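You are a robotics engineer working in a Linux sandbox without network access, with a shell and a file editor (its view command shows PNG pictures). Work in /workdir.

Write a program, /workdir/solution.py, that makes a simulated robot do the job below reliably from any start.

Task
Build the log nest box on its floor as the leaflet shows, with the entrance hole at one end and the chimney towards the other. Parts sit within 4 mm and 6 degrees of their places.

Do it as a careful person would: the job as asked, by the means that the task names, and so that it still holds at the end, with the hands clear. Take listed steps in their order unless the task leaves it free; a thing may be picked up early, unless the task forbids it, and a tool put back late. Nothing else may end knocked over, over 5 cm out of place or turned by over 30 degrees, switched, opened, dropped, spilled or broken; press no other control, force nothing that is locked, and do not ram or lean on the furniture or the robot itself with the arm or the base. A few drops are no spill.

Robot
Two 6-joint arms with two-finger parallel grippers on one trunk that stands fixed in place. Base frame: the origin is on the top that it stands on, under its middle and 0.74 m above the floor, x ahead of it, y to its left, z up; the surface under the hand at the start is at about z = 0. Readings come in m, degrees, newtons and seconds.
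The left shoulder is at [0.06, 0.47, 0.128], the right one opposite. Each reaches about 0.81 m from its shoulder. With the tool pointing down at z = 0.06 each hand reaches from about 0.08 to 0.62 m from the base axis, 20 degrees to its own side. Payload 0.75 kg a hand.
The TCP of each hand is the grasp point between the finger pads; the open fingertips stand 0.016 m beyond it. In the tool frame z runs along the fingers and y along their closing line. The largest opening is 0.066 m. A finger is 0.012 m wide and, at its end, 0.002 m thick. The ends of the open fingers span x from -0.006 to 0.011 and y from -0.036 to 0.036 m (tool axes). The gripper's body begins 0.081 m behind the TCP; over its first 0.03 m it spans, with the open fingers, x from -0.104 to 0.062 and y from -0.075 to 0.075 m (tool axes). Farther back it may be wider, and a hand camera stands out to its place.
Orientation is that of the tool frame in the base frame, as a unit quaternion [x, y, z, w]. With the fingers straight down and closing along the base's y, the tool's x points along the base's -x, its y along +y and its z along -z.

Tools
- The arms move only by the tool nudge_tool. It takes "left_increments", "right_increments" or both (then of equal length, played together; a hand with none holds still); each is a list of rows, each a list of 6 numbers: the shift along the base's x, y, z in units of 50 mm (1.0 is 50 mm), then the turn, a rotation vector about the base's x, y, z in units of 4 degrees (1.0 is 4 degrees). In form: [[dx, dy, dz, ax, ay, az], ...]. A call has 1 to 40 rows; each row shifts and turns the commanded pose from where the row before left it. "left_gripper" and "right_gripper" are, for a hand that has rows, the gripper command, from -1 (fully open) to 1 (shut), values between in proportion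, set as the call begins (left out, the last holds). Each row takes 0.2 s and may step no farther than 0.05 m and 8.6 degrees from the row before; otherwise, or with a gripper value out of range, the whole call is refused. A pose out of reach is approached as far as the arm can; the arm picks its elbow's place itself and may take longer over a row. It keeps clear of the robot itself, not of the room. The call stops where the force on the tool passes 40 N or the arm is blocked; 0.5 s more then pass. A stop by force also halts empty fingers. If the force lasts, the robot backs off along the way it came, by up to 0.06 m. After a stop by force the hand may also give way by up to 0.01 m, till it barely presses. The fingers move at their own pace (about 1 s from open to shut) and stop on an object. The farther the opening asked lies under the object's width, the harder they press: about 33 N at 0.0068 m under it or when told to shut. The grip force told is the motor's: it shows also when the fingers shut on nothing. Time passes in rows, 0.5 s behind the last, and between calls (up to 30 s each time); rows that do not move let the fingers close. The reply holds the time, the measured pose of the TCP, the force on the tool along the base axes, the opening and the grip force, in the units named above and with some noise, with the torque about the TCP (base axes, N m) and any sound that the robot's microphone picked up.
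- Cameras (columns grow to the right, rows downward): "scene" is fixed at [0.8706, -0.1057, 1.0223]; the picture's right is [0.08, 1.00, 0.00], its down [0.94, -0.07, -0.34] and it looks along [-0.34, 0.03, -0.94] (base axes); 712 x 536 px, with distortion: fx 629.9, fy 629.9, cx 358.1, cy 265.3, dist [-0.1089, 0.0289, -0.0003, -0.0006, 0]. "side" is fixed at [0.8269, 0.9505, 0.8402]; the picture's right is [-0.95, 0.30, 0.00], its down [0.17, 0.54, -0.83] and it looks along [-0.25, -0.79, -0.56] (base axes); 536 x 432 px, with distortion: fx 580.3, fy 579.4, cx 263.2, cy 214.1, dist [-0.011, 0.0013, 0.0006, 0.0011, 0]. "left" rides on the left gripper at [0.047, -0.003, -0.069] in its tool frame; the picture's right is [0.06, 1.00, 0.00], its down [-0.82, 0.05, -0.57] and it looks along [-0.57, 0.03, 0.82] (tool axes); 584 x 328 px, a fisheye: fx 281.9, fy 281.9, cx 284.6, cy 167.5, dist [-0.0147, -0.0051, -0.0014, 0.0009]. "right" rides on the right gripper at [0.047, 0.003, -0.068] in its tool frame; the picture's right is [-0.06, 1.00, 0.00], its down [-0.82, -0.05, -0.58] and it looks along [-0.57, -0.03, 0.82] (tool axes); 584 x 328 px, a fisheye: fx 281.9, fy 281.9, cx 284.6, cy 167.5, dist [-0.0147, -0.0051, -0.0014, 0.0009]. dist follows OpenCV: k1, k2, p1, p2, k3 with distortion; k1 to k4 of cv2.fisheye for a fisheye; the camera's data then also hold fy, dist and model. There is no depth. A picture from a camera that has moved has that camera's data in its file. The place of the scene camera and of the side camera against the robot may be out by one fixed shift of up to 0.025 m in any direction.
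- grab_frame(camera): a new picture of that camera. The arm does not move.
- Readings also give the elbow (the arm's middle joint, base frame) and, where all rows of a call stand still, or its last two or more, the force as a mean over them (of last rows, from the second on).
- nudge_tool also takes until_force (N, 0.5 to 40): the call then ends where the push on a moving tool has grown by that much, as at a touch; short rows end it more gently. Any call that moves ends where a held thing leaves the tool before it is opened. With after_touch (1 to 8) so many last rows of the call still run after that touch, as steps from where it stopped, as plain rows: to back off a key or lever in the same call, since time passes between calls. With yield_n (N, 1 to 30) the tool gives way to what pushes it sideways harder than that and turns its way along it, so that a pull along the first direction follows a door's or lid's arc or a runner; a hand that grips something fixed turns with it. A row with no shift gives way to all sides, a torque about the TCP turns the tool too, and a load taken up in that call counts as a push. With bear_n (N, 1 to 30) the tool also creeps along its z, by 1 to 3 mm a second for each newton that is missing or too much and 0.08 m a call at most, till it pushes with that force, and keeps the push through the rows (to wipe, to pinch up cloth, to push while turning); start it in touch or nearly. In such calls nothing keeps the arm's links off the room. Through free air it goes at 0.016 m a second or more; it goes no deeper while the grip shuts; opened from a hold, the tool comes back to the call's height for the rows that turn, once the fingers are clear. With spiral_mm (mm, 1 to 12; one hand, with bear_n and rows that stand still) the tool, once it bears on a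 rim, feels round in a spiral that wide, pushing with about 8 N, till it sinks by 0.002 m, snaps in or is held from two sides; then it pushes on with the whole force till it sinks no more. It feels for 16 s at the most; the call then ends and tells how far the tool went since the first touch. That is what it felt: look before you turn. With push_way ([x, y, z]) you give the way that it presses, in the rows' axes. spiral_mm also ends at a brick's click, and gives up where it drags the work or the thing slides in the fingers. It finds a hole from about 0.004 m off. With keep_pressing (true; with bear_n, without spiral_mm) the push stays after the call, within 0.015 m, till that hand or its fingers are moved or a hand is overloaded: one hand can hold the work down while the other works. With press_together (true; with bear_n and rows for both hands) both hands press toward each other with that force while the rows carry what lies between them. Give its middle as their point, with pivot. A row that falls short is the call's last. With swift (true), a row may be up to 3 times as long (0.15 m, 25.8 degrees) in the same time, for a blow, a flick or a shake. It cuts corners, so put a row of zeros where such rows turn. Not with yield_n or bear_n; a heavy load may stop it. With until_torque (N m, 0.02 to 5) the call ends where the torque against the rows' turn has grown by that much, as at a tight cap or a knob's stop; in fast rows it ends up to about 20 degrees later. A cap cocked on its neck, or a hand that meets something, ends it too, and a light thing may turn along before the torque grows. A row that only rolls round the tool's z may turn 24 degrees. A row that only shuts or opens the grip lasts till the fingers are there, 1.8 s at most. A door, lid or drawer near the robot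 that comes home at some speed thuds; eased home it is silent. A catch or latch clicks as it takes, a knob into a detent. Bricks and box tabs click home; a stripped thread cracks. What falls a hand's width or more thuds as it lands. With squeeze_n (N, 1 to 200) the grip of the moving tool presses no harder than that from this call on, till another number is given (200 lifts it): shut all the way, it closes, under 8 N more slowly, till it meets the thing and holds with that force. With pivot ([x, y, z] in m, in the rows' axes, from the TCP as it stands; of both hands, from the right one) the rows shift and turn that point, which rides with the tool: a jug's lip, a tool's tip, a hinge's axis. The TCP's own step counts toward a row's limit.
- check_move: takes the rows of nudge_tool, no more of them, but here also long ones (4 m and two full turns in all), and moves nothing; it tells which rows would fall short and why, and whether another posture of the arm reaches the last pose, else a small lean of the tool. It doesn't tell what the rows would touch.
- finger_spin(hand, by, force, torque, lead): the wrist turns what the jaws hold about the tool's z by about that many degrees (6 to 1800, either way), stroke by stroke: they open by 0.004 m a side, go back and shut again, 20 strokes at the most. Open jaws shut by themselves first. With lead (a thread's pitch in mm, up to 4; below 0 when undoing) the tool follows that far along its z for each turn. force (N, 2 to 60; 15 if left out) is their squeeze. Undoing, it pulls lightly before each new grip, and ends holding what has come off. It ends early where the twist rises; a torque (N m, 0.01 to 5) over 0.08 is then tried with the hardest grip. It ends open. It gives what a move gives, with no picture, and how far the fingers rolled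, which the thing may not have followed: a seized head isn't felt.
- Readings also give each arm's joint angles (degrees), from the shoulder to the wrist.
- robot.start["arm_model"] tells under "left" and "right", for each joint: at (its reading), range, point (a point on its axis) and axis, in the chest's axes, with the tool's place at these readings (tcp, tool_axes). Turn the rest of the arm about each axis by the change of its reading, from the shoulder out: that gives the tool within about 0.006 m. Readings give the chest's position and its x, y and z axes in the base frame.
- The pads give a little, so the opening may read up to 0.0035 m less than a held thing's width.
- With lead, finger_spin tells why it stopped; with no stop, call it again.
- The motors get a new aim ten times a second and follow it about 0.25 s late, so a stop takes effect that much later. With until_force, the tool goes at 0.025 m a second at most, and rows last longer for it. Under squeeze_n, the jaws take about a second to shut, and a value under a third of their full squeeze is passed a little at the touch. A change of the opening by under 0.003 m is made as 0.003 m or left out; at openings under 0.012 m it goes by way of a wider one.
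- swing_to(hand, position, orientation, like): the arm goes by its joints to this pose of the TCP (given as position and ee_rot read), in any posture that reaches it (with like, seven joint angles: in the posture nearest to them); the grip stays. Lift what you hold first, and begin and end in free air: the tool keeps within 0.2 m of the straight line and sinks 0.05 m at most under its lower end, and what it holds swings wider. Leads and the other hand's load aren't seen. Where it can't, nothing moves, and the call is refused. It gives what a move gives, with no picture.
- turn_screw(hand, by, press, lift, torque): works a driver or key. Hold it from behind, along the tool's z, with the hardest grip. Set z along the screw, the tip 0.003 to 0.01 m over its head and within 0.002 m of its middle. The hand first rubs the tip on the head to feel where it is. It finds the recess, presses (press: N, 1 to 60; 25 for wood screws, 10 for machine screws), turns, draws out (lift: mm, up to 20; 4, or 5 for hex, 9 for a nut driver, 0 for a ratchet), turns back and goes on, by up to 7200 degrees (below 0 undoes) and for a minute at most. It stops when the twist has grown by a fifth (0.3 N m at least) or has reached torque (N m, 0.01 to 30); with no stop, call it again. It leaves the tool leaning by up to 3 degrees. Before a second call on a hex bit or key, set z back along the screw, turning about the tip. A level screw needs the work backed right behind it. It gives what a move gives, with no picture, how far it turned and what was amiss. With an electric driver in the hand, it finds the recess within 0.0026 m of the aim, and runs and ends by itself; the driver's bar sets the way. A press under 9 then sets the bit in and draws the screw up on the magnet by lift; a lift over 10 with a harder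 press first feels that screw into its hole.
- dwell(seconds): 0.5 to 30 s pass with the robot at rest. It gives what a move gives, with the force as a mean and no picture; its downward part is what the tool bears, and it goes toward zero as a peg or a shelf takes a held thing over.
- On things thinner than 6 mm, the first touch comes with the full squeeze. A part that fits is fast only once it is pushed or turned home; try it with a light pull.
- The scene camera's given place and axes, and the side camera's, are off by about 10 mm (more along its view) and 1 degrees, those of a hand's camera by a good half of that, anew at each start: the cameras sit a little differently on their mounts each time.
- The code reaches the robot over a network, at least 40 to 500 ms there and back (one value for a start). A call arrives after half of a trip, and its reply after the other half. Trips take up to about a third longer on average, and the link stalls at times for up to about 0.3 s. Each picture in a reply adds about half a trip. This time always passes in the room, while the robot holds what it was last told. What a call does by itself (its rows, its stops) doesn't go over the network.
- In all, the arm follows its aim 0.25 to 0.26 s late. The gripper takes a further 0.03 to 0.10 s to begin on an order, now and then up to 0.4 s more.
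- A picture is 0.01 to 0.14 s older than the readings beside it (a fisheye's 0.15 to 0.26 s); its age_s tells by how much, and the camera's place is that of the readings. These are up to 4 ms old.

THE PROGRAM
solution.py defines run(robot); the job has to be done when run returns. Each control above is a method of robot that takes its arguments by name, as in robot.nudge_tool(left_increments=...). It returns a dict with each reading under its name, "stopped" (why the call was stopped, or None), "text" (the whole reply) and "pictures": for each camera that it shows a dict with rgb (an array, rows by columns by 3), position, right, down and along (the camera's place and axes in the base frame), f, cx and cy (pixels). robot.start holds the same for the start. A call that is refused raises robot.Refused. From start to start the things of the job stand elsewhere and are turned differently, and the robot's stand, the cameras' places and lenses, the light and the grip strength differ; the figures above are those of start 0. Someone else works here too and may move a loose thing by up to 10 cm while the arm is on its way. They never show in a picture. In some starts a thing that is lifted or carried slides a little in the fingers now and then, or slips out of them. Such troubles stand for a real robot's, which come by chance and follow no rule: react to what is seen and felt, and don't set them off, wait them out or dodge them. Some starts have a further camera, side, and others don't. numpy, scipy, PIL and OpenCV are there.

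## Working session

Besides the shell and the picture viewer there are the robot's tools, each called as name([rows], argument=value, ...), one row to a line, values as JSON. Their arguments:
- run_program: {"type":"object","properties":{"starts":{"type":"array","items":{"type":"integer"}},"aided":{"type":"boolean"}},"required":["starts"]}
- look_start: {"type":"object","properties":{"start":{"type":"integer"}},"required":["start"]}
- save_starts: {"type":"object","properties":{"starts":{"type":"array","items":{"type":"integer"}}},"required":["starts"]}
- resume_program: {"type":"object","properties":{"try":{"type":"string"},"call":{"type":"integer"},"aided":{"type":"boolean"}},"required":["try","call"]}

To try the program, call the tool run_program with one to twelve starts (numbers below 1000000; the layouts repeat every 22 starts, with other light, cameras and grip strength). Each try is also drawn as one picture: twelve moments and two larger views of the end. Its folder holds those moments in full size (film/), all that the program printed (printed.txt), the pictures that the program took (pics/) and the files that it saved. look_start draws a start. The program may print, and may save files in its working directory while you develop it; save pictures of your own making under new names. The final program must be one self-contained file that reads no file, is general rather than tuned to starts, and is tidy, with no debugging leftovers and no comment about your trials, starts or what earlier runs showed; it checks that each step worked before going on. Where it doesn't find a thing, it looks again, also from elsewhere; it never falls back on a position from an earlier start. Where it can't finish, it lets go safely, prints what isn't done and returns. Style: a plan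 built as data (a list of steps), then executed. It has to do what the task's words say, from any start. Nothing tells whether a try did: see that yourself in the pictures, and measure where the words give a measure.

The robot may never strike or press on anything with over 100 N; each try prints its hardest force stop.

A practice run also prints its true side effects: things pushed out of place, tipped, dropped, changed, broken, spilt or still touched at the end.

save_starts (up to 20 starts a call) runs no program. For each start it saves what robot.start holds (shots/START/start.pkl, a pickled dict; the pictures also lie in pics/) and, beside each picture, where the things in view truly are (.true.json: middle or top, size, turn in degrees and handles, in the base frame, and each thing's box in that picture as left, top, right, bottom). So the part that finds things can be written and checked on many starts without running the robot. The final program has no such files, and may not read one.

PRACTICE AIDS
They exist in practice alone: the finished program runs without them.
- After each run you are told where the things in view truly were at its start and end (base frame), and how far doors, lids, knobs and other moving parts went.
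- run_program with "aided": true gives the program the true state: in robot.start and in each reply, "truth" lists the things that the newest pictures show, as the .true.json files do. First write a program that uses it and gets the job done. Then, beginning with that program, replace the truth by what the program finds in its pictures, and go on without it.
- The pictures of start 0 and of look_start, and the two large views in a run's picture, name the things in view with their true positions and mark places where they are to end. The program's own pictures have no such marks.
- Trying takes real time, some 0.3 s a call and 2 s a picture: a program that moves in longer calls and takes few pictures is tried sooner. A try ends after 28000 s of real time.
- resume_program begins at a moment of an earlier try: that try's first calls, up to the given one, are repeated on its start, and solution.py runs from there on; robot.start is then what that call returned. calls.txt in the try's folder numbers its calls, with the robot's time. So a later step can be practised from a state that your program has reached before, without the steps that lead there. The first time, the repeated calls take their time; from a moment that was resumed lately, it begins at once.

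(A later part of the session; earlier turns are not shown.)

```bash
cd /workdir; ls; wc -l src/*.py
```

```text
__pycache__
dev
pics
runs
shots
solution.py
src
start0
v
    94 src/a_geometry.py
   182 src/b_shapes.py
   264 src/c_views.py
   137 src/d_finding.py
   277 src/e_arm.py
   352 src/f_bench.py
   229 src/g_routes.py
   404 src/h_job.py
  1939 total
```

```bash
cd /workdir; cat src/a_*.py src/b_*.py
```

```text
import collections
import copy
import itertools
from dataclasses import dataclass, replace

import cv2
import numpy as np
from scipy.linalg import block_diag, eigh
from scipy.spatial import ConvexHull
from scipy.spatial.transform import Rotation

MM = 0.001
DEG = np.pi / 180


# ---------------------------------------------------------------- rigid poses (4 x 4 matrices)

def pose(position=(0, 0, 0), rotation=None):
    T = np.eye(4)
    T[:3, 3] = position
    if rotation is not None:
        T[:3, :3] = rotation
    return T


def turn(axis, degrees):
    """The pose that turns about the x, y or z axis."""
    i, j = {"x": (1, 2), "y": (2, 0), "z": (0, 1)}[axis]
    c, s = np.cos(degrees * DEG), np.sin(degrees * DEG)
    T = np.eye(4)
    T[i, i], T[i, j], T[j, i], T[j, j] = c, -s, s, c
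    return T


def shift(x=0.0, y=0.0, z=0.0):
    return pose((x, y, z))


def inverse(T):
    return pose(-T[:3, :3].T @ T[:3, 3], T[:3, :3].T)


def apply(T, points):
    return points @ T[:3, :3].T + T[:3, 3]


def unit(v):
    return v / np.maximum(np.linalg.norm(v, axis=-1, keepdims=True), 1e-12)


def moved(T, step):
    """T after a shift and a turn about its own origin, both given in the base axes."""
    return pose(T[:3, 3] + step[:3], cv2.Rodrigues(np.array(step[3:], float))[0] @ T[:3, :3])


def gap(T, origin):
    """The step for which moved(origin, step) is T."""
    rotation = Rotation.from_matrix(T[:3, :3] @ origin[:3, :3].T).as_rotvec()
    return np.concatenate([T[:3, 3] - origin[:3, 3], rotation])


def distance(T, other):
    """Metres and degrees between two poses."""
    step = gap(T, other)
    return np.linalg.norm(step[:3]), np.linalg.norm(step[3:]) / DEG


def heading(T):
    return np.arctan2(T[1, 0], T[0, 0]) / DEG


def cross_matrix(v):
    return np.array([[0, -v[2], v[1]], [v[2], 0, -v[0]], [-v[1], v[0], 0]])


def spread(mm, degrees, axes=np.eye(3)):
    """The covariance of a pose with these standard deviations along and about the axes."""
    scale = block_diag(axes, axes) * np.concatenate([np.ones(3) * mm * MM, np.ones(3) * degrees * DEG])
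    return scale @ scale.T


def carried(lever):
    """Turns a small step of a body about one point into its step about the point that lies a lever away."""
    A = np.eye(6)
    A[:3, 3:] = -cross_matrix(lever)
    return A


def motions(centre, steps):
    """A stack of poses, one for each step about the centre."""
    stack = np.tile(np.eye(4), (len(steps), 1, 1))
    stack[:, :3, :3] = Rotation.from_rotvec(steps[:, 3:]).as_matrix()
    stack[:, :3, 3] = centre - stack[:, :3, :3] @ centre + steps[:, :3]
    return stack


# ---------------------------------------------------------------- what the things look like (mm)

RED, WHITE, PLANK, BOARD, PINE, SLATE, STONE, BLACK, FINGER, ANY, HIDDEN = range(11)

# For each colour: log(R/G) and log(B/G), their spreads, and the range of G.
TINTS = np.array([
    (0.76, -0.11, 0.16, 0.10, 15, 130), (0.04, -0.04, 0.06, 0.06, 120, 400),
    (0.16, -0.165, 0.04, 0.06, 80, 190), (0.24, -0.19, 0.05, 0.06, 35, 120),
    (0.18, -0.32, 0.07, 0.07, 130, 400), (0.02, 0.02, 0.05, 0.05, 25, 110),
    (0.08, -0.07, 0.045, 0.05, 100, 200), (0.12, -0.12, 0.15, 0.15, 0, 60),
    (0.03, -0.03, 0.10, 0.10, 12, 100), (0, 0, 9, 9, 0, 400), (0, 0, 9, 9, 0, 400)])
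BOARD_RGB = np.array([104.0, 81.0, 66.3])


def block(x0, x1, y0, y1, z0, z1):
    return np.array(list(itertools.product((x0, x1), (y0, y1), (z0, z1))), float)


def prism(outline, axis, *stations):
    """An outline, drawn in the two other axes, repeated at the stations along one axis."""
    return np.array([np.insert(np.array(corner, float), axis, at) for corner in outline for at in stations])


def octagon(half_width, half_height, chamfer):
    corners = (half_width, half_height - chamfer), (half_width - chamfer, half_height)
    return [(a * i, b * j) for a, b in corners for i in (-1, 1) for j in (-1, 1)]


def circle(u, v, radius):
    return [(u + radius * np.cos(a), v + radius * np.sin(a)) for a in np.arange(16) * np.pi / 8]


def mirrored(pieces, axis):
    return [(colour, corners * np.where(np.arange(3) == axis, -1, 1)) for colour, corners in pieces]


def paired(pieces, axis):
    return pieces + mirrored(pieces, axis)


class Shape:
    """A rigid body of coloured convex pieces, with points along its edges and over its skin."""

    def __init__(self, pieces):
        planes, samples, skin = [], [], []
        for _, corners in pieces:
            hull = ConvexHull(corners * MM)
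            faces = hull.equations
            planes.append(faces[np.unique(np.round(faces * (1, 1, 1, 100), 4) + 0.0, axis=0, return_index=True)[1]])
            for face, (triangle, neighbours) in enumerate(zip(hull.points[hull.simplices], hull.neighbors)):
                skin.append(self.cover(*triangle))
                for k, other in enumerate(neighbours):
                    if other > face and faces[face, :3] @ faces[other, :3] < 0.999:
                        samples.append(self.trace(*np.delete(triangle, k, 0), faces[face, :3], faces[other, :3]))
        most = max(map(len, planes))
        self.planes = np.array([np.vstack([p] + [p[:1]] * (most - len(p))) for p in planes])
        axes = np.vstack([np.eye(3), -np.eye(3)])
        self.bounds = np.hstack([self.planes, [np.column_stack([axes, -(corners * MM @ axes.T).max(0)]) for _, corners in pieces]])
        self.colours = np.array([colour for colour, _ in pieces])
        self.points, self.tangents, self.front, self.back, rest = np.hsplit(np.vstack(samples), 5)
        self.count, self.inset = rest[:, 0].astype(int), rest[:, 1]
        skin = np.vstack([corners * MM for _, corners in pieces] + skin)
        self.low, self.high = skin.min(0), skin.max(0)
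        cell = np.median(self.high - self.low) / 8 + 2 * MM
        self.skin = skin[np.unique(np.round(skin / cell), axis=0, return_index=True)[1]]
        self.corners = block(*np.column_stack([self.low, self.high]).ravel())

    @staticmethod
    def trace(a, b, front, back):
        length = np.linalg.norm(b - a)
        count = np.arange(max(1, int(length / MM)))
        share = (count + 0.5) / len(count)
        same = np.tile(np.concatenate([unit(b - a), front, back]), (len(count), 1))
        return np.column_stack([a + share[:, None] * (b - a), same, count + 1, np.minimum(share, 1 - share) * length, share])

    @staticmethod
    def cover(a, b, c):
        steps = np.linspace(0, 1, min(40, 2 + int(max(np.linalg.norm(b - a), np.linalg.norm(c - a)) / (4 * MM))))
        u, v = (w.ravel() for w in np.meshgrid(steps, steps))
        return (a + u[:, None] * (b - a) + v[:, None] * (c - a))[u + v < 1.001]

    def cast(self, origin, rays):
        """The rays that come near the body, how far each goes to hit it, and the colour there."""
        with np.errstate(divide="ignore", invalid="ignore"):
            a, b = (self.low - origin) / rays, (self.high - origin) / rays
            near = np.flatnonzero(np.maximum(np.minimum(a, b).max(1), 0) <= np.maximum(a, b).min(1))
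            slope = (rays[near] @ self.planes[..., :3].reshape(-1, 3).T).reshape(len(near), *self.planes.shape[:2])
            way = -(self.planes[..., :3] @ origin + self.planes[..., 3]) / slope
        enter, leave = np.where(slope <= 0, way, -np.inf).max(2), np.where(slope > 0, way, np.inf).min(2)
        enter = np.where((enter < leave) & (enter > 0), enter, np.inf)
        return near, enter.min(1), self.colours[enter.argmin(1)]

    def clearance(self, points, most):
        """How near the points come to the body (below zero: inside it)."""
        points = points[((points > self.low - most) & (points < self.high + most)).all(1)]
        beyond = points @ self.bounds[..., :3].reshape(-1, 3).T + self.bounds[..., 3].ravel()
        return beyond.reshape(len(points), *self.bounds.shape[:2]).max(2).min(initial=most)


def make_shapes():
    section, end = octagon(10.8, 10.7, 2.9), octagon(10.1, 10.0, 2.5)
    log = [(RED, np.vstack([prism(section, 0, -43, 43), prism(end, 0, -44, 44)]))] + paired([
        (RED, block(43, 68, -10.8, 10.8, -6.3, 6.3)),
        (WHITE, np.vstack([prism(section, 0, 68, 82.3), prism(end, 0, 83)]))], 0)
    sills = paired([(colour, corners + (0, 56, 18)) for colour, corners in log], 1)
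    gable = [(RED, block(-44, 44, -10.8, 10.8, 0, 5.5)), (RED, block(-9.2, 9.2, -10.8, 10.8, 5.5, 59.5))] + paired([
        (RED, prism([(9.2, 5.5), (83, 5.5), (83, 23.7), (9.2, 76.6)], 1, -10.8, 10.8)),
        (WHITE, block(68, 83, -10.8, 10.8, 0, 5.5))], 0)
    ring = [(WHITE, prism(circle(0, 33.4, 19.7), 1, -11.2, 11.2)), (ANY, prism(circle(0, 33.4, 13.5), 1, -11.3, 11.3))]
    finger = [(FINGER, np.array([(8.2, 0, 16), (-2.4, 0, 16), (18.3, 6, -52), (20.7, 32.7, -52), (-27, 6.8, -52), (-27, 24, -52)])),
              (HIDDEN, prism(circle(15, -51, 12.5), 1, 10, 28)), (HIDDEN, block(-24, 19, 8, 28, -80, -50))]
    return {kind: Shape(pieces) for kind, pieces in {
        "board": [(BOARD, block(-169, 169, -439, 439, 0, 12))],
        "leaflet": [(WHITE, prism([(-2, 3), (-167, 240), (-168, 239), (-3, 2.5)], 1, -215, 215)),
                    (HIDDEN, prism([(-16, 0), (-167, 215), (-190, 0)], 1, -195, 195))],
        "floor": [(PLANK, block(-93.4, 93.4, -93.4, 93.4, 0, 17.6))] + sills,
        "log": log,
        "plain gable": gable,
        "entrance gable": gable + ring,
        "ridge pole": [(PINE, block(-69, 69, -7.6, 7.6, -7.6, 7.6))] + paired([(PINE, block(69, 77.3, -11.3, 11.3, -7.6, 7.6))], 0),
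        "roof": [(WHITE, block(-90, 90, -14, 14, 69.8, 93.3)), (PINE, block(35.1, 45.3, -5.1, 5.1, 93.3, 112.1))] + paired([
            (SLATE, prism([(0, 66.8), (90.4, 0), (94.5, 5.5), (4.1, 72.3)], 0, -89.8, 89.8))], 1),
        "chimney": [(STONE, block(-12.7, 12.7, -12.7, 12.7, -18.3, 18.3)), (BLACK, block(-5.2, 5.2, -5.2, 5.2, -18.4, 18.4))],
        "finger": finger,
        "other finger": mirrored(finger, 1),
        "palm": [(HIDDEN, corners) for corners in (
            block(-26, 26, -77, 77, -105, -71), block(42, 64, -12, 12, -92, -72),
            block(-106, -58, -23, 23, -140, -92), prism(circle(0, 0, 36), 2, -235, -105))],
        "table": [(ANY, block(-200, 900, -1000, 1000, -50, 0))],
        "base": [(HIDDEN, prism(circle(0, 0, 105), 2, -128, -100)), (HIDDEN, prism(circle(0, 0, 75), 2, -100, 30))],
        "upper arm": [(HIDDEN, np.vstack([block(-22, 22, -25, 25, -20, 0), block(-80, 22, -25, 25, 285, 325)])),
                      (HIDDEN, block(-50, 25, -48, 48, 270, 330))],
        "forearm": [(HIDDEN, block(-22, 22, -28, 28, 0, 320)), (HIDDEN, block(-30, 30, -40, 40, 160, 320))],
    }.items()}


SHAPES = make_shapes()


@dataclass(eq=False)
class Thing:
    kind: str
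    T: np.ndarray
    doubt: np.ndarray = None

    @property
    def shape(self):
        return SHAPES[self.kind]

    @property
    def middle(self):
        return apply(self.T, (self.shape.low + self.shape.high) / 2)


def gripper(T, width):
    return [Thing("finger", T @ shift(y=width / 2)), Thing("other finger", T @ shift(y=-width / 2)), Thing("palm", T)]


def cast(things, origin, rays):
    """Depth, colour and number of the thing that each ray meets first. The table has the number -1."""
    with np.errstate(divide="ignore"):
        depth = np.where(rays[:, 2] < 0, -origin[2] / rays[:, 2], np.inf)
    colour, owner = np.full(len(rays), ANY), np.full(len(rays), -1)
    for number, thing in enumerate(things):
        R = thing.T[:3, :3]
        near, way, tint = thing.shape.cast((origin - thing.T[:3, 3]) @ R, rays @ R)
        first = way < depth[near]
        depth[near[first]], colour[near[first]], owner[near[first]] = way[first], tint[first], number
    return depth, colour, owner


def clearance(these, those, most=40 * MM):
    """How near these things come to those, up to the most that matters. Below zero they overlap."""
    boxes = [[apply(thing.T, thing.shape.corners) for thing in group] for group in (these, those)]
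    for (a, box), (b, other) in itertools.product(zip(these, boxes[0]), zip(those, boxes[1])):
        if most > 0 and (box.max(0) + most > other.min(0)).all() and (other.max(0) + most > box.min(0)).all():
            T = inverse(b.T) @ a.T
            most = b.shape.clearance(apply(T, a.shape.skin), most)
            most = a.shape.clearance(apply(inverse(T), b.shape.skin), most)
    return most
```

```bash
cd /workdir; cat src/c_*.py src/d_*.py
```

```text
# ---------------------------------------------------------------- pictures, and fitting poses to them

def likeness(rgb, colour):
    """From 0 to 1: how well pixels suit a colour."""
    red, green, blue = np.moveaxis(np.log(rgb + 4), -1, 0)
    a, b, spread_a, spread_b, dark, light = np.moveaxis(TINTS[colour], -1, 0)
    beyond = np.maximum(0, np.maximum(np.log(dark + 4) - green, green - np.log(light + 4)))
    misfit = ((red - green - a) / spread_a) ** 2 + ((blue - green - b) / spread_b) ** 2 + (beyond / 0.15) ** 2
    return (1 / (1 + misfit / 6) ** 2).astype(np.float32)


def sample(image, pixels):
    where = pixels.reshape(pixels.shape[0], -1, 2).astype(np.float32)
    values = cv2.remap(image, where, None, cv2.INTER_LINEAR, borderMode=cv2.BORDER_REPLICATE)
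    return values.reshape(pixels.shape[:-1] + image.shape[2:])


def camera_pose(picture):
    axes = np.column_stack([picture["right"], picture["down"], picture["along"]])
    return pose(picture["position"], Rotation.from_matrix(axes).as_matrix())


class Outline:
    """Points where a picture should show a border between two colours."""

    def __init__(self, **columns):
        self.__dict__.update(columns)

    def keep(self, chosen):
        return Outline(**{name: column[chosen] for name, column in self.__dict__.items()})


class View:
    """A picture with its lens, the camera's pose in the room, and the robot's parts that are in the way."""

    def __init__(self, picture, balance=1.0):
        self.image = (picture["rgb"] * balance).astype(np.float32)
        self.size = np.array(self.image.shape[1::-1])
        self.focal = np.array([picture["f"], picture.get("fy", picture["f"])])
        self.centre = np.array([picture["cx"], picture["cy"]])
        self.fisheye = picture.get("model") == "fisheye"
        self.lens = np.array(picture.get("dist", np.zeros(5)), float)
        self.T = camera_pose(picture)
        self.riding, self.screens, self.maps = [], [], {}

    def map(self, colour, blur=1.2):
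        if (colour, blur) not in self.maps:
            self.maps[colour, blur] = cv2.GaussianBlur(likeness(self.image, colour), (0, 0), blur)
        return self.maps[colour, blur]

    def project(self, local):
        x, y, z = np.moveaxis(local, -1, 0)
        k = self.lens
        if self.fisheye:
            radius = np.maximum(np.hypot(x, y), 1e-9)
            angle = np.arctan2(radius, z)
            scale = angle * np.polyval([*k[3::-1], 1], angle ** 2) / radius
            return np.stack([x * scale, y * scale], -1) * self.focal + self.centre
        x, y = x / np.maximum(z, MM), y / np.maximum(z, MM)
        r2 = np.minimum(x * x + y * y, 1.0)
        scale = 1 + r2 * (k[0] + r2 * (k[1] + r2 * k[4]))
        flat = [x * scale + 2 * k[2] * x * y + k[3] * (r2 + 2 * x * x), y * scale + k[2] * (r2 + 2 * y * y) + 2 * k[3] * x * y]
        return np.stack(flat, -1) * self.focal + self.centre

    def pixels(self, points):
        return self.project(apply(inverse(self.T), points))

    def holds(self, pixels):
        inside = ((pixels > 3) & (pixels < self.size - 4)).all(-1)
        return inside & (np.linalg.norm(pixels - self.centre, axis=-1) < 275) if self.fisheye else inside

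    def rays(self, pixels):
        matrix = np.array([[self.focal[0], 0, self.centre[0]], [0, self.focal[1], self.centre[1]], [0, 0, 1]])
        undistort = cv2.fisheye.undistortPoints if self.fisheye else cv2.undistortPoints
        flat = undistort(np.array(pixels, float).reshape(-1, 1, 2), matrix, self.lens).reshape(-1, 2)
        return unit(np.column_stack([flat, np.ones(len(flat))])) @ self.T[:3, :3].T

    def cast(self, things, rays):
        in_the_way = self.screens + [Thing(thing.kind, self.T @ thing.T) for thing in self.riding]
        return cast(things + in_the_way, self.T[:3, 3], rays)

    def render(self, things, low, high, stride):
        """A grid of pixels, and the colour and the number of the thing that each should show."""
        pixels = np.stack(np.meshgrid(*map(np.arange, low, high, (stride, stride))), -1)
        _, colour, owner = self.cast(things, self.rays(pixels))
        return pixels, np.where(self.holds(pixels), colour.reshape(pixels.shape[:2]), HIDDEN), owner.reshape(pixels.shape[:2])

    def outline(self, things, spacing=5, subjects=None, blind=(FINGER, HIDDEN)):
        eye, pixel = self.T[:3, 3], 1 / self.focal[0]
        parts = []
        for thing in subjects or things:
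            shape, number = thing.shape, things.index(thing)
            towards = apply(inverse(thing.T), eye) - shape.points
            size = np.linalg.norm(towards, axis=1) * pixel
            stride = np.maximum(1, np.round(spacing * size / MM)).astype(int)
            k = np.flatnonzero(((shape.count + stride // 2) % stride == 0) & (shape.inset > 1.2 * size))
            k = k[((towards[k] * shape.front[k]).sum(1) > 0) | ((towards[k] * shape.back[k]).sum(1) > 0)]
            parts.append((apply(thing.T, shape.points[k]), shape.tangents[k] @ thing.T[:3, :3].T, np.full(len(k), number)))
        point, tangent, owner = map(np.concatenate, zip(*parts))
        ray = unit(point - eye)
        line = Outline(point=point, tangent=tangent, owner=owner, ray=ray, depth=np.linalg.norm(point - eye, axis=1),
                       pixel=self.pixels(point), side=unit(np.cross(ray, tangent)) * pixel)
        line = line.keep(self.holds(line.pixel) & (ray @ self.T[:3, 2] > 0.3))

        def beside(step):
            found = self.cast(things, np.vstack([line.ray - step * line.side, line.ray + step * line.side]))
            return [column.reshape(2, -1) for column in found]

        depth, (line.before, line.after), owner = beside(0.02)
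        in_shadow = (owner[0] != owner[1]) & (depth.max(0) < line.depth + 1.2 * MM)
        line = line.keep((depth.min(0) > line.depth - 0.7 * MM) & (line.before != line.after) & ~in_shadow
                         & ~np.isin(line.before, blind) & ~np.isin(line.after, blind))
        _, (before, after), _ = beside(2.5)
        line = line.keep((before == line.before) & (after == line.after))
        along = unit(self.pixels(line.point + 1e-5 * line.tangent) - line.pixel)
        normal = along[:, ::-1] * (-1, 1)
        stretch = ((self.pixels(line.point + 0.01 * line.side * line.depth[:, None]) - line.pixel) * normal).sum(1) / 0.01
        line.normal = normal * np.sign(stretch)[:, None]
        line.pull = line.side * (np.abs(stretch) / line.depth / pixel ** 2)[:, None]
        return line

    def measure(self, line, reach):
        """How many pixels beside each point its border truly lies, and how far to trust that."""
        if not len(line.pixel):
            return np.zeros(0), np.zeros(0)
        steps = np.arange(-reach - 3, reach + 4)
        across = line.pixel[:, None] + steps[:, None] * line.normal[:, None]
        along = line.normal[:, None, ::-1] * (1, -1)
        profile = sum(sample(self.image, across + k * along) for k in (-1, 0, 1)) / 3
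        before, after = (profile[:, :-6] + profile[:, 1:-5]) / 2, (profile[:, 5:-1] + profile[:, 6:]) / 2
        suits = 1.0
        for rgb, own, other in (before, line.before[:, None], line.after[:, None]), (after, line.after[:, None], line.before[:, None]):
            suits = suits * np.where(own == ANY, 1 - 0.9 * likeness(rgb, other), likeness(rgb, own))
        change = unit(after - before)
        slope = profile[:, 2:] - profile[:, :-2]
        early, here, late = ((slope[:, k:k + 2 * reach + 1] * change).sum(2) for k in (1, 2, 3))
        score = np.sqrt(suits) * np.minimum(here / 40, 1) * ((here >= early) & (here > late) & (suits > 0.02))
        score = score * np.exp(-0.5 * (steps[3:-3] / (reach + 1)) ** 2)
        row, best = np.arange(len(score)), score.argmax(1)
        window = (profile[row[:, None], best[:, None] + np.arange(7)] * change[row, best][:, None]).sum(2)
        rise = np.maximum(np.diff(window, axis=1), 0) ** 2
        offset = best - reach + rise @ (np.arange(6) - 2.5) / (rise.sum(1) + 1e-6)
        return offset, np.minimum(1, 2.5 * score[row, best]) * (score[row, best] > 0.06)


@dataclass
class Tie:
    """What is known beforehand: the item's pose is near offset, taken from the base's pose if there is a base."""
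    item: object
    offset: np.ndarray
    doubt: np.ndarray
    base: object = None

    def rows(self, columns):
        J = np.zeros((6, 6 * len(columns)))
        J[:, columns[self.item]] = np.eye(6)
        expected = self.offset if self.base is None else self.base.T @ self.offset
        if self.base in columns:
            J[:, columns[self.base]] = -np.eye(6)
            J[:3, columns[self.base]][:, 3:] = cross_matrix(expected[:3, 3] - self.base.T[:3, 3])
        scale = np.linalg.inv(np.linalg.cholesky(self.doubt))
        return scale @ J, scale @ gap(expected, self.item.T)


class Support:
    """How well a fit is borne out: by what share of the outline, in all and for the worst way of sliding."""

    def __init__(self, normals, found, doubt):
        self.expected, self.found, self.doubt = len(found), found.sum(), doubt
        self.share = self.found / (self.expected + 2)
        self.weakest = eigh(*(part.T @ part + 3 * np.eye(3) for part in (normals[found], normals)), eigvals_only=True)[0]
        self.good = self.found >= 8 and self.share > 0.4 and self.weakest > 0.3
        self.poor = self.expected >= 15 and (self.share < 0.33 or self.weakest < 0.22)


def edge_rows(view, things, line, columns):
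    """How the outline moves in the picture when the camera or a thing moves."""
    J = np.zeros((len(line.pixel), 6 * len(columns)))
    for item, own, sign in [(view, slice(None), -1)] + [(thing, line.owner == n, 1) for n, thing in enumerate(things)]:
        if item in columns:
            J[own, columns[item]] = sign * np.hstack([line.pull[own], np.cross(line.point[own] - item.T[:3, 3], line.pull[own])])
    return J


def solve(J, offset, trust, prior, wanted, reach):
    """The step that suits most of the measured offsets, its covariance, and which offsets it suits."""
    step = np.zeros(J.shape[1])
    for tolerance in reach, reach / 2, max(reach / 4, 0.5), max(reach / 4, 0.5):
        weighted = J.T * (trust / (1 + ((offset - J @ step) / tolerance) ** 2))
        doubt = np.linalg.inv(weighted @ J + prior.T @ prior)
        step = doubt @ (weighted @ offset + prior.T @ wanted)
    return step, doubt, (trust > 0) & (np.abs(offset - J @ step) < 1.2)


def fit(views, things, ties, reaches, subjects=None):
    """Moves the tied cameras and things until their outlines lie on the borders in the pictures."""
    columns = {tie.item: slice(6 * n, 6 * n + 6) for n, tie in enumerate(ties)}
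    for reach in reaches:
        lines = [view.outline(things, 5 if reach < 6 else 8, subjects) for view in views]
        offset, trust = map(np.concatenate, zip(*(view.measure(line, reach) for view, line in zip(views, lines))))
        J = np.vstack([edge_rows(view, things, line, columns) for view, line in zip(views, lines)])
        prior, wanted = map(np.concatenate, zip(*(tie.rows(columns) for tie in ties)))
        step, doubt, found = solve(J, offset, trust, prior, wanted, reach)
        for item, column in columns.items():
            item.T = moved(item.T, step[column])
    owner = np.concatenate([line.owner for line in lines])
    source = np.repeat(np.arange(len(views)), [len(line.owner) for line in lines])
    normals = unit(np.vstack([line.pull for line in lines]))
    return {item: Support(normals[numbers == n], found[numbers == n], doubt[columns[item], columns[item]])
            for group, numbers in ((things, owner), (views, source)) for n, item in enumerate(group) if item in columns}


def best_motion(views, lines, colours, stack, blur):
    """The motion of the outlines after which the colours suit their own sides best and the opposite ones least."""
    score = np.zeros(len(stack))
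    for view, line in zip(views, lines):
        line = line.keep(np.isin(line.before, colours) | np.isin(line.after, colours))
        line = line.keep(slice(None, None, 1 + len(line.pixel) // 150))
        pixels = view.pixels(line.point @ stack[:, :3, :3].transpose(0, 2, 1) + stack[:, None, :3, 3])
        for colour in colours:
            inward = (1 + blur) * line.normal * (1.0 * (line.after == colour) - (line.before == colour))[:, None]
            own = inward.any(1)
            if own.any():
                inside, outside = (sample(view.map(colour, blur), pixels[:, own] + k * inward[own]) for k in (1, -1))
                score += (inside - outside).sum(1)
    return stack[score.argmax()]


def search(views, things, item, doubt, count, riders=()):
    """Tries poses that the doubt allows for a camera, or a thing with its riders, ever nearer to the best one so far."""
    random = np.random.default_rng(0)
    for scale, blur, number in (1.3, 3, count), (0.45, 2, count // 4), (0.15, 1.2, count // 4):
        steps = random.normal(size=(number, 6)) @ np.linalg.cholesky(doubt).T * scale
        steps[0] = 0
        stack = motions(item.T[:3, 3], steps)
        if item in views:
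            item.T = inverse(best_motion([item], [item.outline(things, 9)], [RED, PINE, SLATE], stack, blur)) @ item.T
        else:
            colours = [colour for colour in set(item.shape.colours) if colour < ANY]
            motion = best_motion(views, [view.outline(things, 5, [item, *riders]) for view in views], colours, stack, blur)
            for thing in item, *riders:
                thing.T = motion @ thing.T


def find_mount(shots, mount):
    """The camera's pose on its hand, from the fingers' outlines in pictures with known openings."""
    hand, views = shift(z=1), [view for view, _ in shots]

    def outlines(camera):
        for view, width in shots:
            view.T = camera
            yield view.outline(gripper(hand, width), 8, blind=(HIDDEN,))

    shifts = np.array(list(itertools.product(*[np.arange(-16, 17, 2) * MM] * 3, [0], [0], [0])))
    camera = inverse(best_motion(views, list(outlines(hand @ mount)), [FINGER], motions(np.zeros(3), shifts), 2)) @ hand @ mount
    prior = np.linalg.inv(np.linalg.cholesky(spread(8, 0.7)))
    for reach in 6, 4, 3, 2, 2:
        lines = list(outlines(camera))
        offset, trust = map(np.concatenate, zip(*(view.measure(line, reach) for view, line in zip(views, lines))))
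        J = np.vstack([edge_rows(view, [], line, {view: slice(6)}) for view, line in zip(views, lines)])
        camera = moved(camera, solve(J, offset, trust, prior, prior @ gap(hand @ mount, camera), reach)[0])
    return inverse(hand) @ camera


# ---------------------------------------------------------------- finding things in a picture

BOARD_TOP = 12 * MM
FEET = {"log": 0.8 * MM, "ridge pole": 0.4 * MM}
CELL = 3 * MM
AREA = np.stack(np.meshgrid(np.arange(0.06, 0.86, CELL), np.arange(-0.8, 0.8, CELL), indexing="ij"), -1)

# The ways in which each kind of thing can lie.
UPRIGHT, TIPPED = np.eye(4), turn("x", 90)
RESTS = {kind: [UPRIGHT] for kind in ("board", "leaflet", "floor", "roof")}
RESTS.update({kind: [UPRIGHT, TIPPED] for kind in ("log", "plain gable", "entrance gable", "ridge pole", "chimney")})
ROLLS = {"log": [("x", 0), ("x", 90)], "ridge pole": [("x", 0), ("x", 90)], "chimney": [("x", 0), ("x", 90), ("y", 90)]}


def white_balance(rgb):
    """The gains that give the board, seen round the red parts, its usual colour."""
    rgb = cv2.blur(rgb.astype(np.float32), (3, 3))
    red = cv2.morphologyEx(np.uint8(rgb[..., 0] > 1.75 * rgb[..., 1] + 8), cv2.MORPH_OPEN, np.ones((4, 4)))
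    away = cv2.distanceTransform(1 - red, cv2.DIST_L2, 3)
    around = rgb[(away > 6) & (away < 16)]
    around = around[(around[:, 0] > 1.08 * around[:, 1]) & (around[:, 0] < 1.6 * around[:, 1])]
    return BOARD_RGB / np.median(around, axis=0) if len(around) > 200 else np.ones(3)


def levelled(T):
    """The pose after the least turn that sets one of its axes upright."""
    axis = T[:3, np.abs(T[2, :3]).argmax()]
    return moved(T, [0, 0, 0, *np.cross(axis, (0, 0, np.sign(axis[2])))])


def lay(thing, board):
    """Lowers a thing on to the board or the table. Tells whether it is sure to lie level there."""
    corners = apply(thing.T, thing.shape.corners)
    on_board = np.zeros(9, bool)
    if board is not None:
        local = apply(inverse(board.T), np.vstack([corners, thing.middle]))
        on_board = (np.abs(local[:, :2]) < board.shape.high[:2]).all(1)
    thing.T = shift(z=BOARD_TOP * on_board[-1] + FEET.get(thing.kind, 0) - corners[:, 2].min()) @ thing.T
    level = on_board.all() or not on_board.any() or thing.kind in ("floor", "leaflet")
    thing.doubt = spread((10, 10, 0.3), (0.15, 0.15, 5)) if level else spread((10, 10, 3), (2, 2, 5))
    return level


def probes(kind, rest):
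    """Groups of points on a lying thing that show one colour, and groups beside it that lack its main colour."""
    thing = Thing(kind, rest)
    corners = apply(rest, thing.shape.corners)
    low, high = corners.min(0), corners.max(0)
    xs, ys = (np.linspace(a + 4 * MM, b - 4 * MM, int(np.clip((b - a) / (6 * MM), 3, 25)) | 1) for a, b in zip(low[:2], high[:2]))
    eye = np.array([0, 0, 100.0])
    rays = unit(np.array([(x, y, 0) for x in xs for y in ys]) - eye)
    depth, colours, owner = cast([thing], eye, rays)
    points = (eye + rays * depth[:, None] + (0, 0, BOARD_TOP * (kind not in ("board", "leaflet")) - low[2]))[owner == 0]
    colours = colours[owner == 0]
    groups = [(colour, True, points[(colours == colour) & ((points[:, 0] > 0) == half)])
              for colour in set(colours) if colour < ANY for half in (False, True)]
    for outward in np.vstack([np.eye(3)[:2], -np.eye(3)[:2]]):
        rim = points[points @ outward > (points @ outward).max() - MM]
        groups.append((np.bincount(colours[colours < ANY]).argmax(), False, rim + outward * (12 * MM + (high - low).max() / 60)))
    most = 18 if (high - low).max() < 0.3 else 90
    return [(colour, shows, np.random.default_rng(0).permutation(group)[:most if shows else most // 3])
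            for colour, shows, group in groups if len(group)]


def sightings(view, known, kind, rest, board):
    """Poses at which the colours that the known things leave unexplained suit this kind of thing, best first."""
    _, colour, owner = view.render(known, (0, 0), view.size, 2)
    taken = cv2.resize(np.float32((owner >= 0) & (colour != BOARD) | np.isin(colour, (FINGER, HIDDEN))), tuple(view.size))
    groups, margin, maps = probes(kind, rest), int(0.55 / CELL), {}

    def seen_from_above(colour, level):
        if (colour, level) not in maps:
            pixels = view.pixels(np.dstack([AREA, np.full(AREA.shape[:2], level * 6 * MM)]))
            free = (1 - sample(taken, pixels)) * view.holds(pixels)
            maps[colour, level] = np.pad(free * sample(view.map(colour), pixels) + (1 - free) * 0.2, margin, constant_values=0.2)
        return maps[colour, level]

    score, yaw = np.zeros((2, *AREA.shape[:2]), np.float32)
    for degrees in range(-30, 31, 3) if kind == "leaflet" else range(-180, 180, 5):
        product = 1.0
        for colour, shows, points in groups:
            cells = np.round(apply(turn("z", degrees), points) / (CELL, CELL, 6 * MM)).astype(int) + (margin, margin, 0)
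            mean = sum(seen_from_above(colour, k)[i:i + len(score), j:j + score.shape[1]] for i, j, k in cells) / len(cells)
            product *= mean if shows else 1 - 0.7 * mean
        yaw[product > score] = degrees
        score = np.maximum(score, product)
    score **= 1 / (len(groups) - 4)
    if board is not None:
        outside = (np.abs((AREA - board.T[:2, 3]) @ board.T[:2, :2]) - board.shape.high[:2]).max(2)
        score *= np.clip(1.2 - outside / 0.3, 0, 1)
    while score.max() > 0.15:
        i, j = np.unravel_index(score.argmax(), score.shape)
        yield score[i, j], shift(*AREA[i, j]) @ turn("z", yaw[i, j]) @ rest
        score[max(i - 6, 0):i + 7, max(j - 6, 0):j + 7] = 0


def refine(views, known, thing, board):
    """Fits a roughly placed thing to the pictures and tells how well they bear it out."""
    lay(thing, board)
    degrees = 0.7 / np.linalg.norm(thing.shape.high - thing.shape.low)
    search(views, known + [thing], thing, spread((6, 6, 0.01), (0.01, 0.01, degrees)), 1200)
    lay(thing, board)
    return fit(views, known + [thing], [Tie(thing, thing.T, thing.doubt)], (3, 2, 2), [thing])[thing]


def find(view, known, kind, count, board, rests=(UPRIGHT,), least=0.35):
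    """Up to count things of a kind that the picture shows besides the known ones."""
    tried, found = [], []
    for rest in rests:
        own = []
        for score, T in sightings(view, known, kind, rest, board):
            if len(own) == count + 4:
                break
            if all(np.linalg.norm((other.T - T)[:2, 3]) > 30 * MM for share, _, other in own if share > 0.5):
                thing = Thing(kind, T)
                own.append((refine([view], known, thing, board).share, score, thing))
        tried += own
    for share, score, thing in sorted(tried, key=lambda entry: -entry[0] * entry[1]):
        core = apply(thing.T, 0.7 * thing.shape.skin) + 0.3 * thing.middle - 0.3 * thing.T[:3, 3]
        overlaps = any(other.shape.clearance(apply(inverse(other.T), core), MM) < -MM for other in known + found if other is not board)
        if share > least and len(found) < count and not overlaps:
            found.append(thing)
    return found


def agreement(views, things, thing, colour):
    """How well the pixels where a thing should show a colour suit that colour."""
    values = [np.full(20, 0.3)]
    for view in views:
        box = view.pixels(apply(thing.T, thing.shape.corners))
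        low, high = np.maximum(box.min(0), 0), np.minimum(box.max(0), view.size)
        if (high - low > 2).all():
            pixels, colours, owner = view.render(things, low, high, 1.5)
            values.append(sample(view.map(colour), pixels)[(colours == colour) & (owner == things.index(thing))])
    return np.concatenate(values).mean()
```

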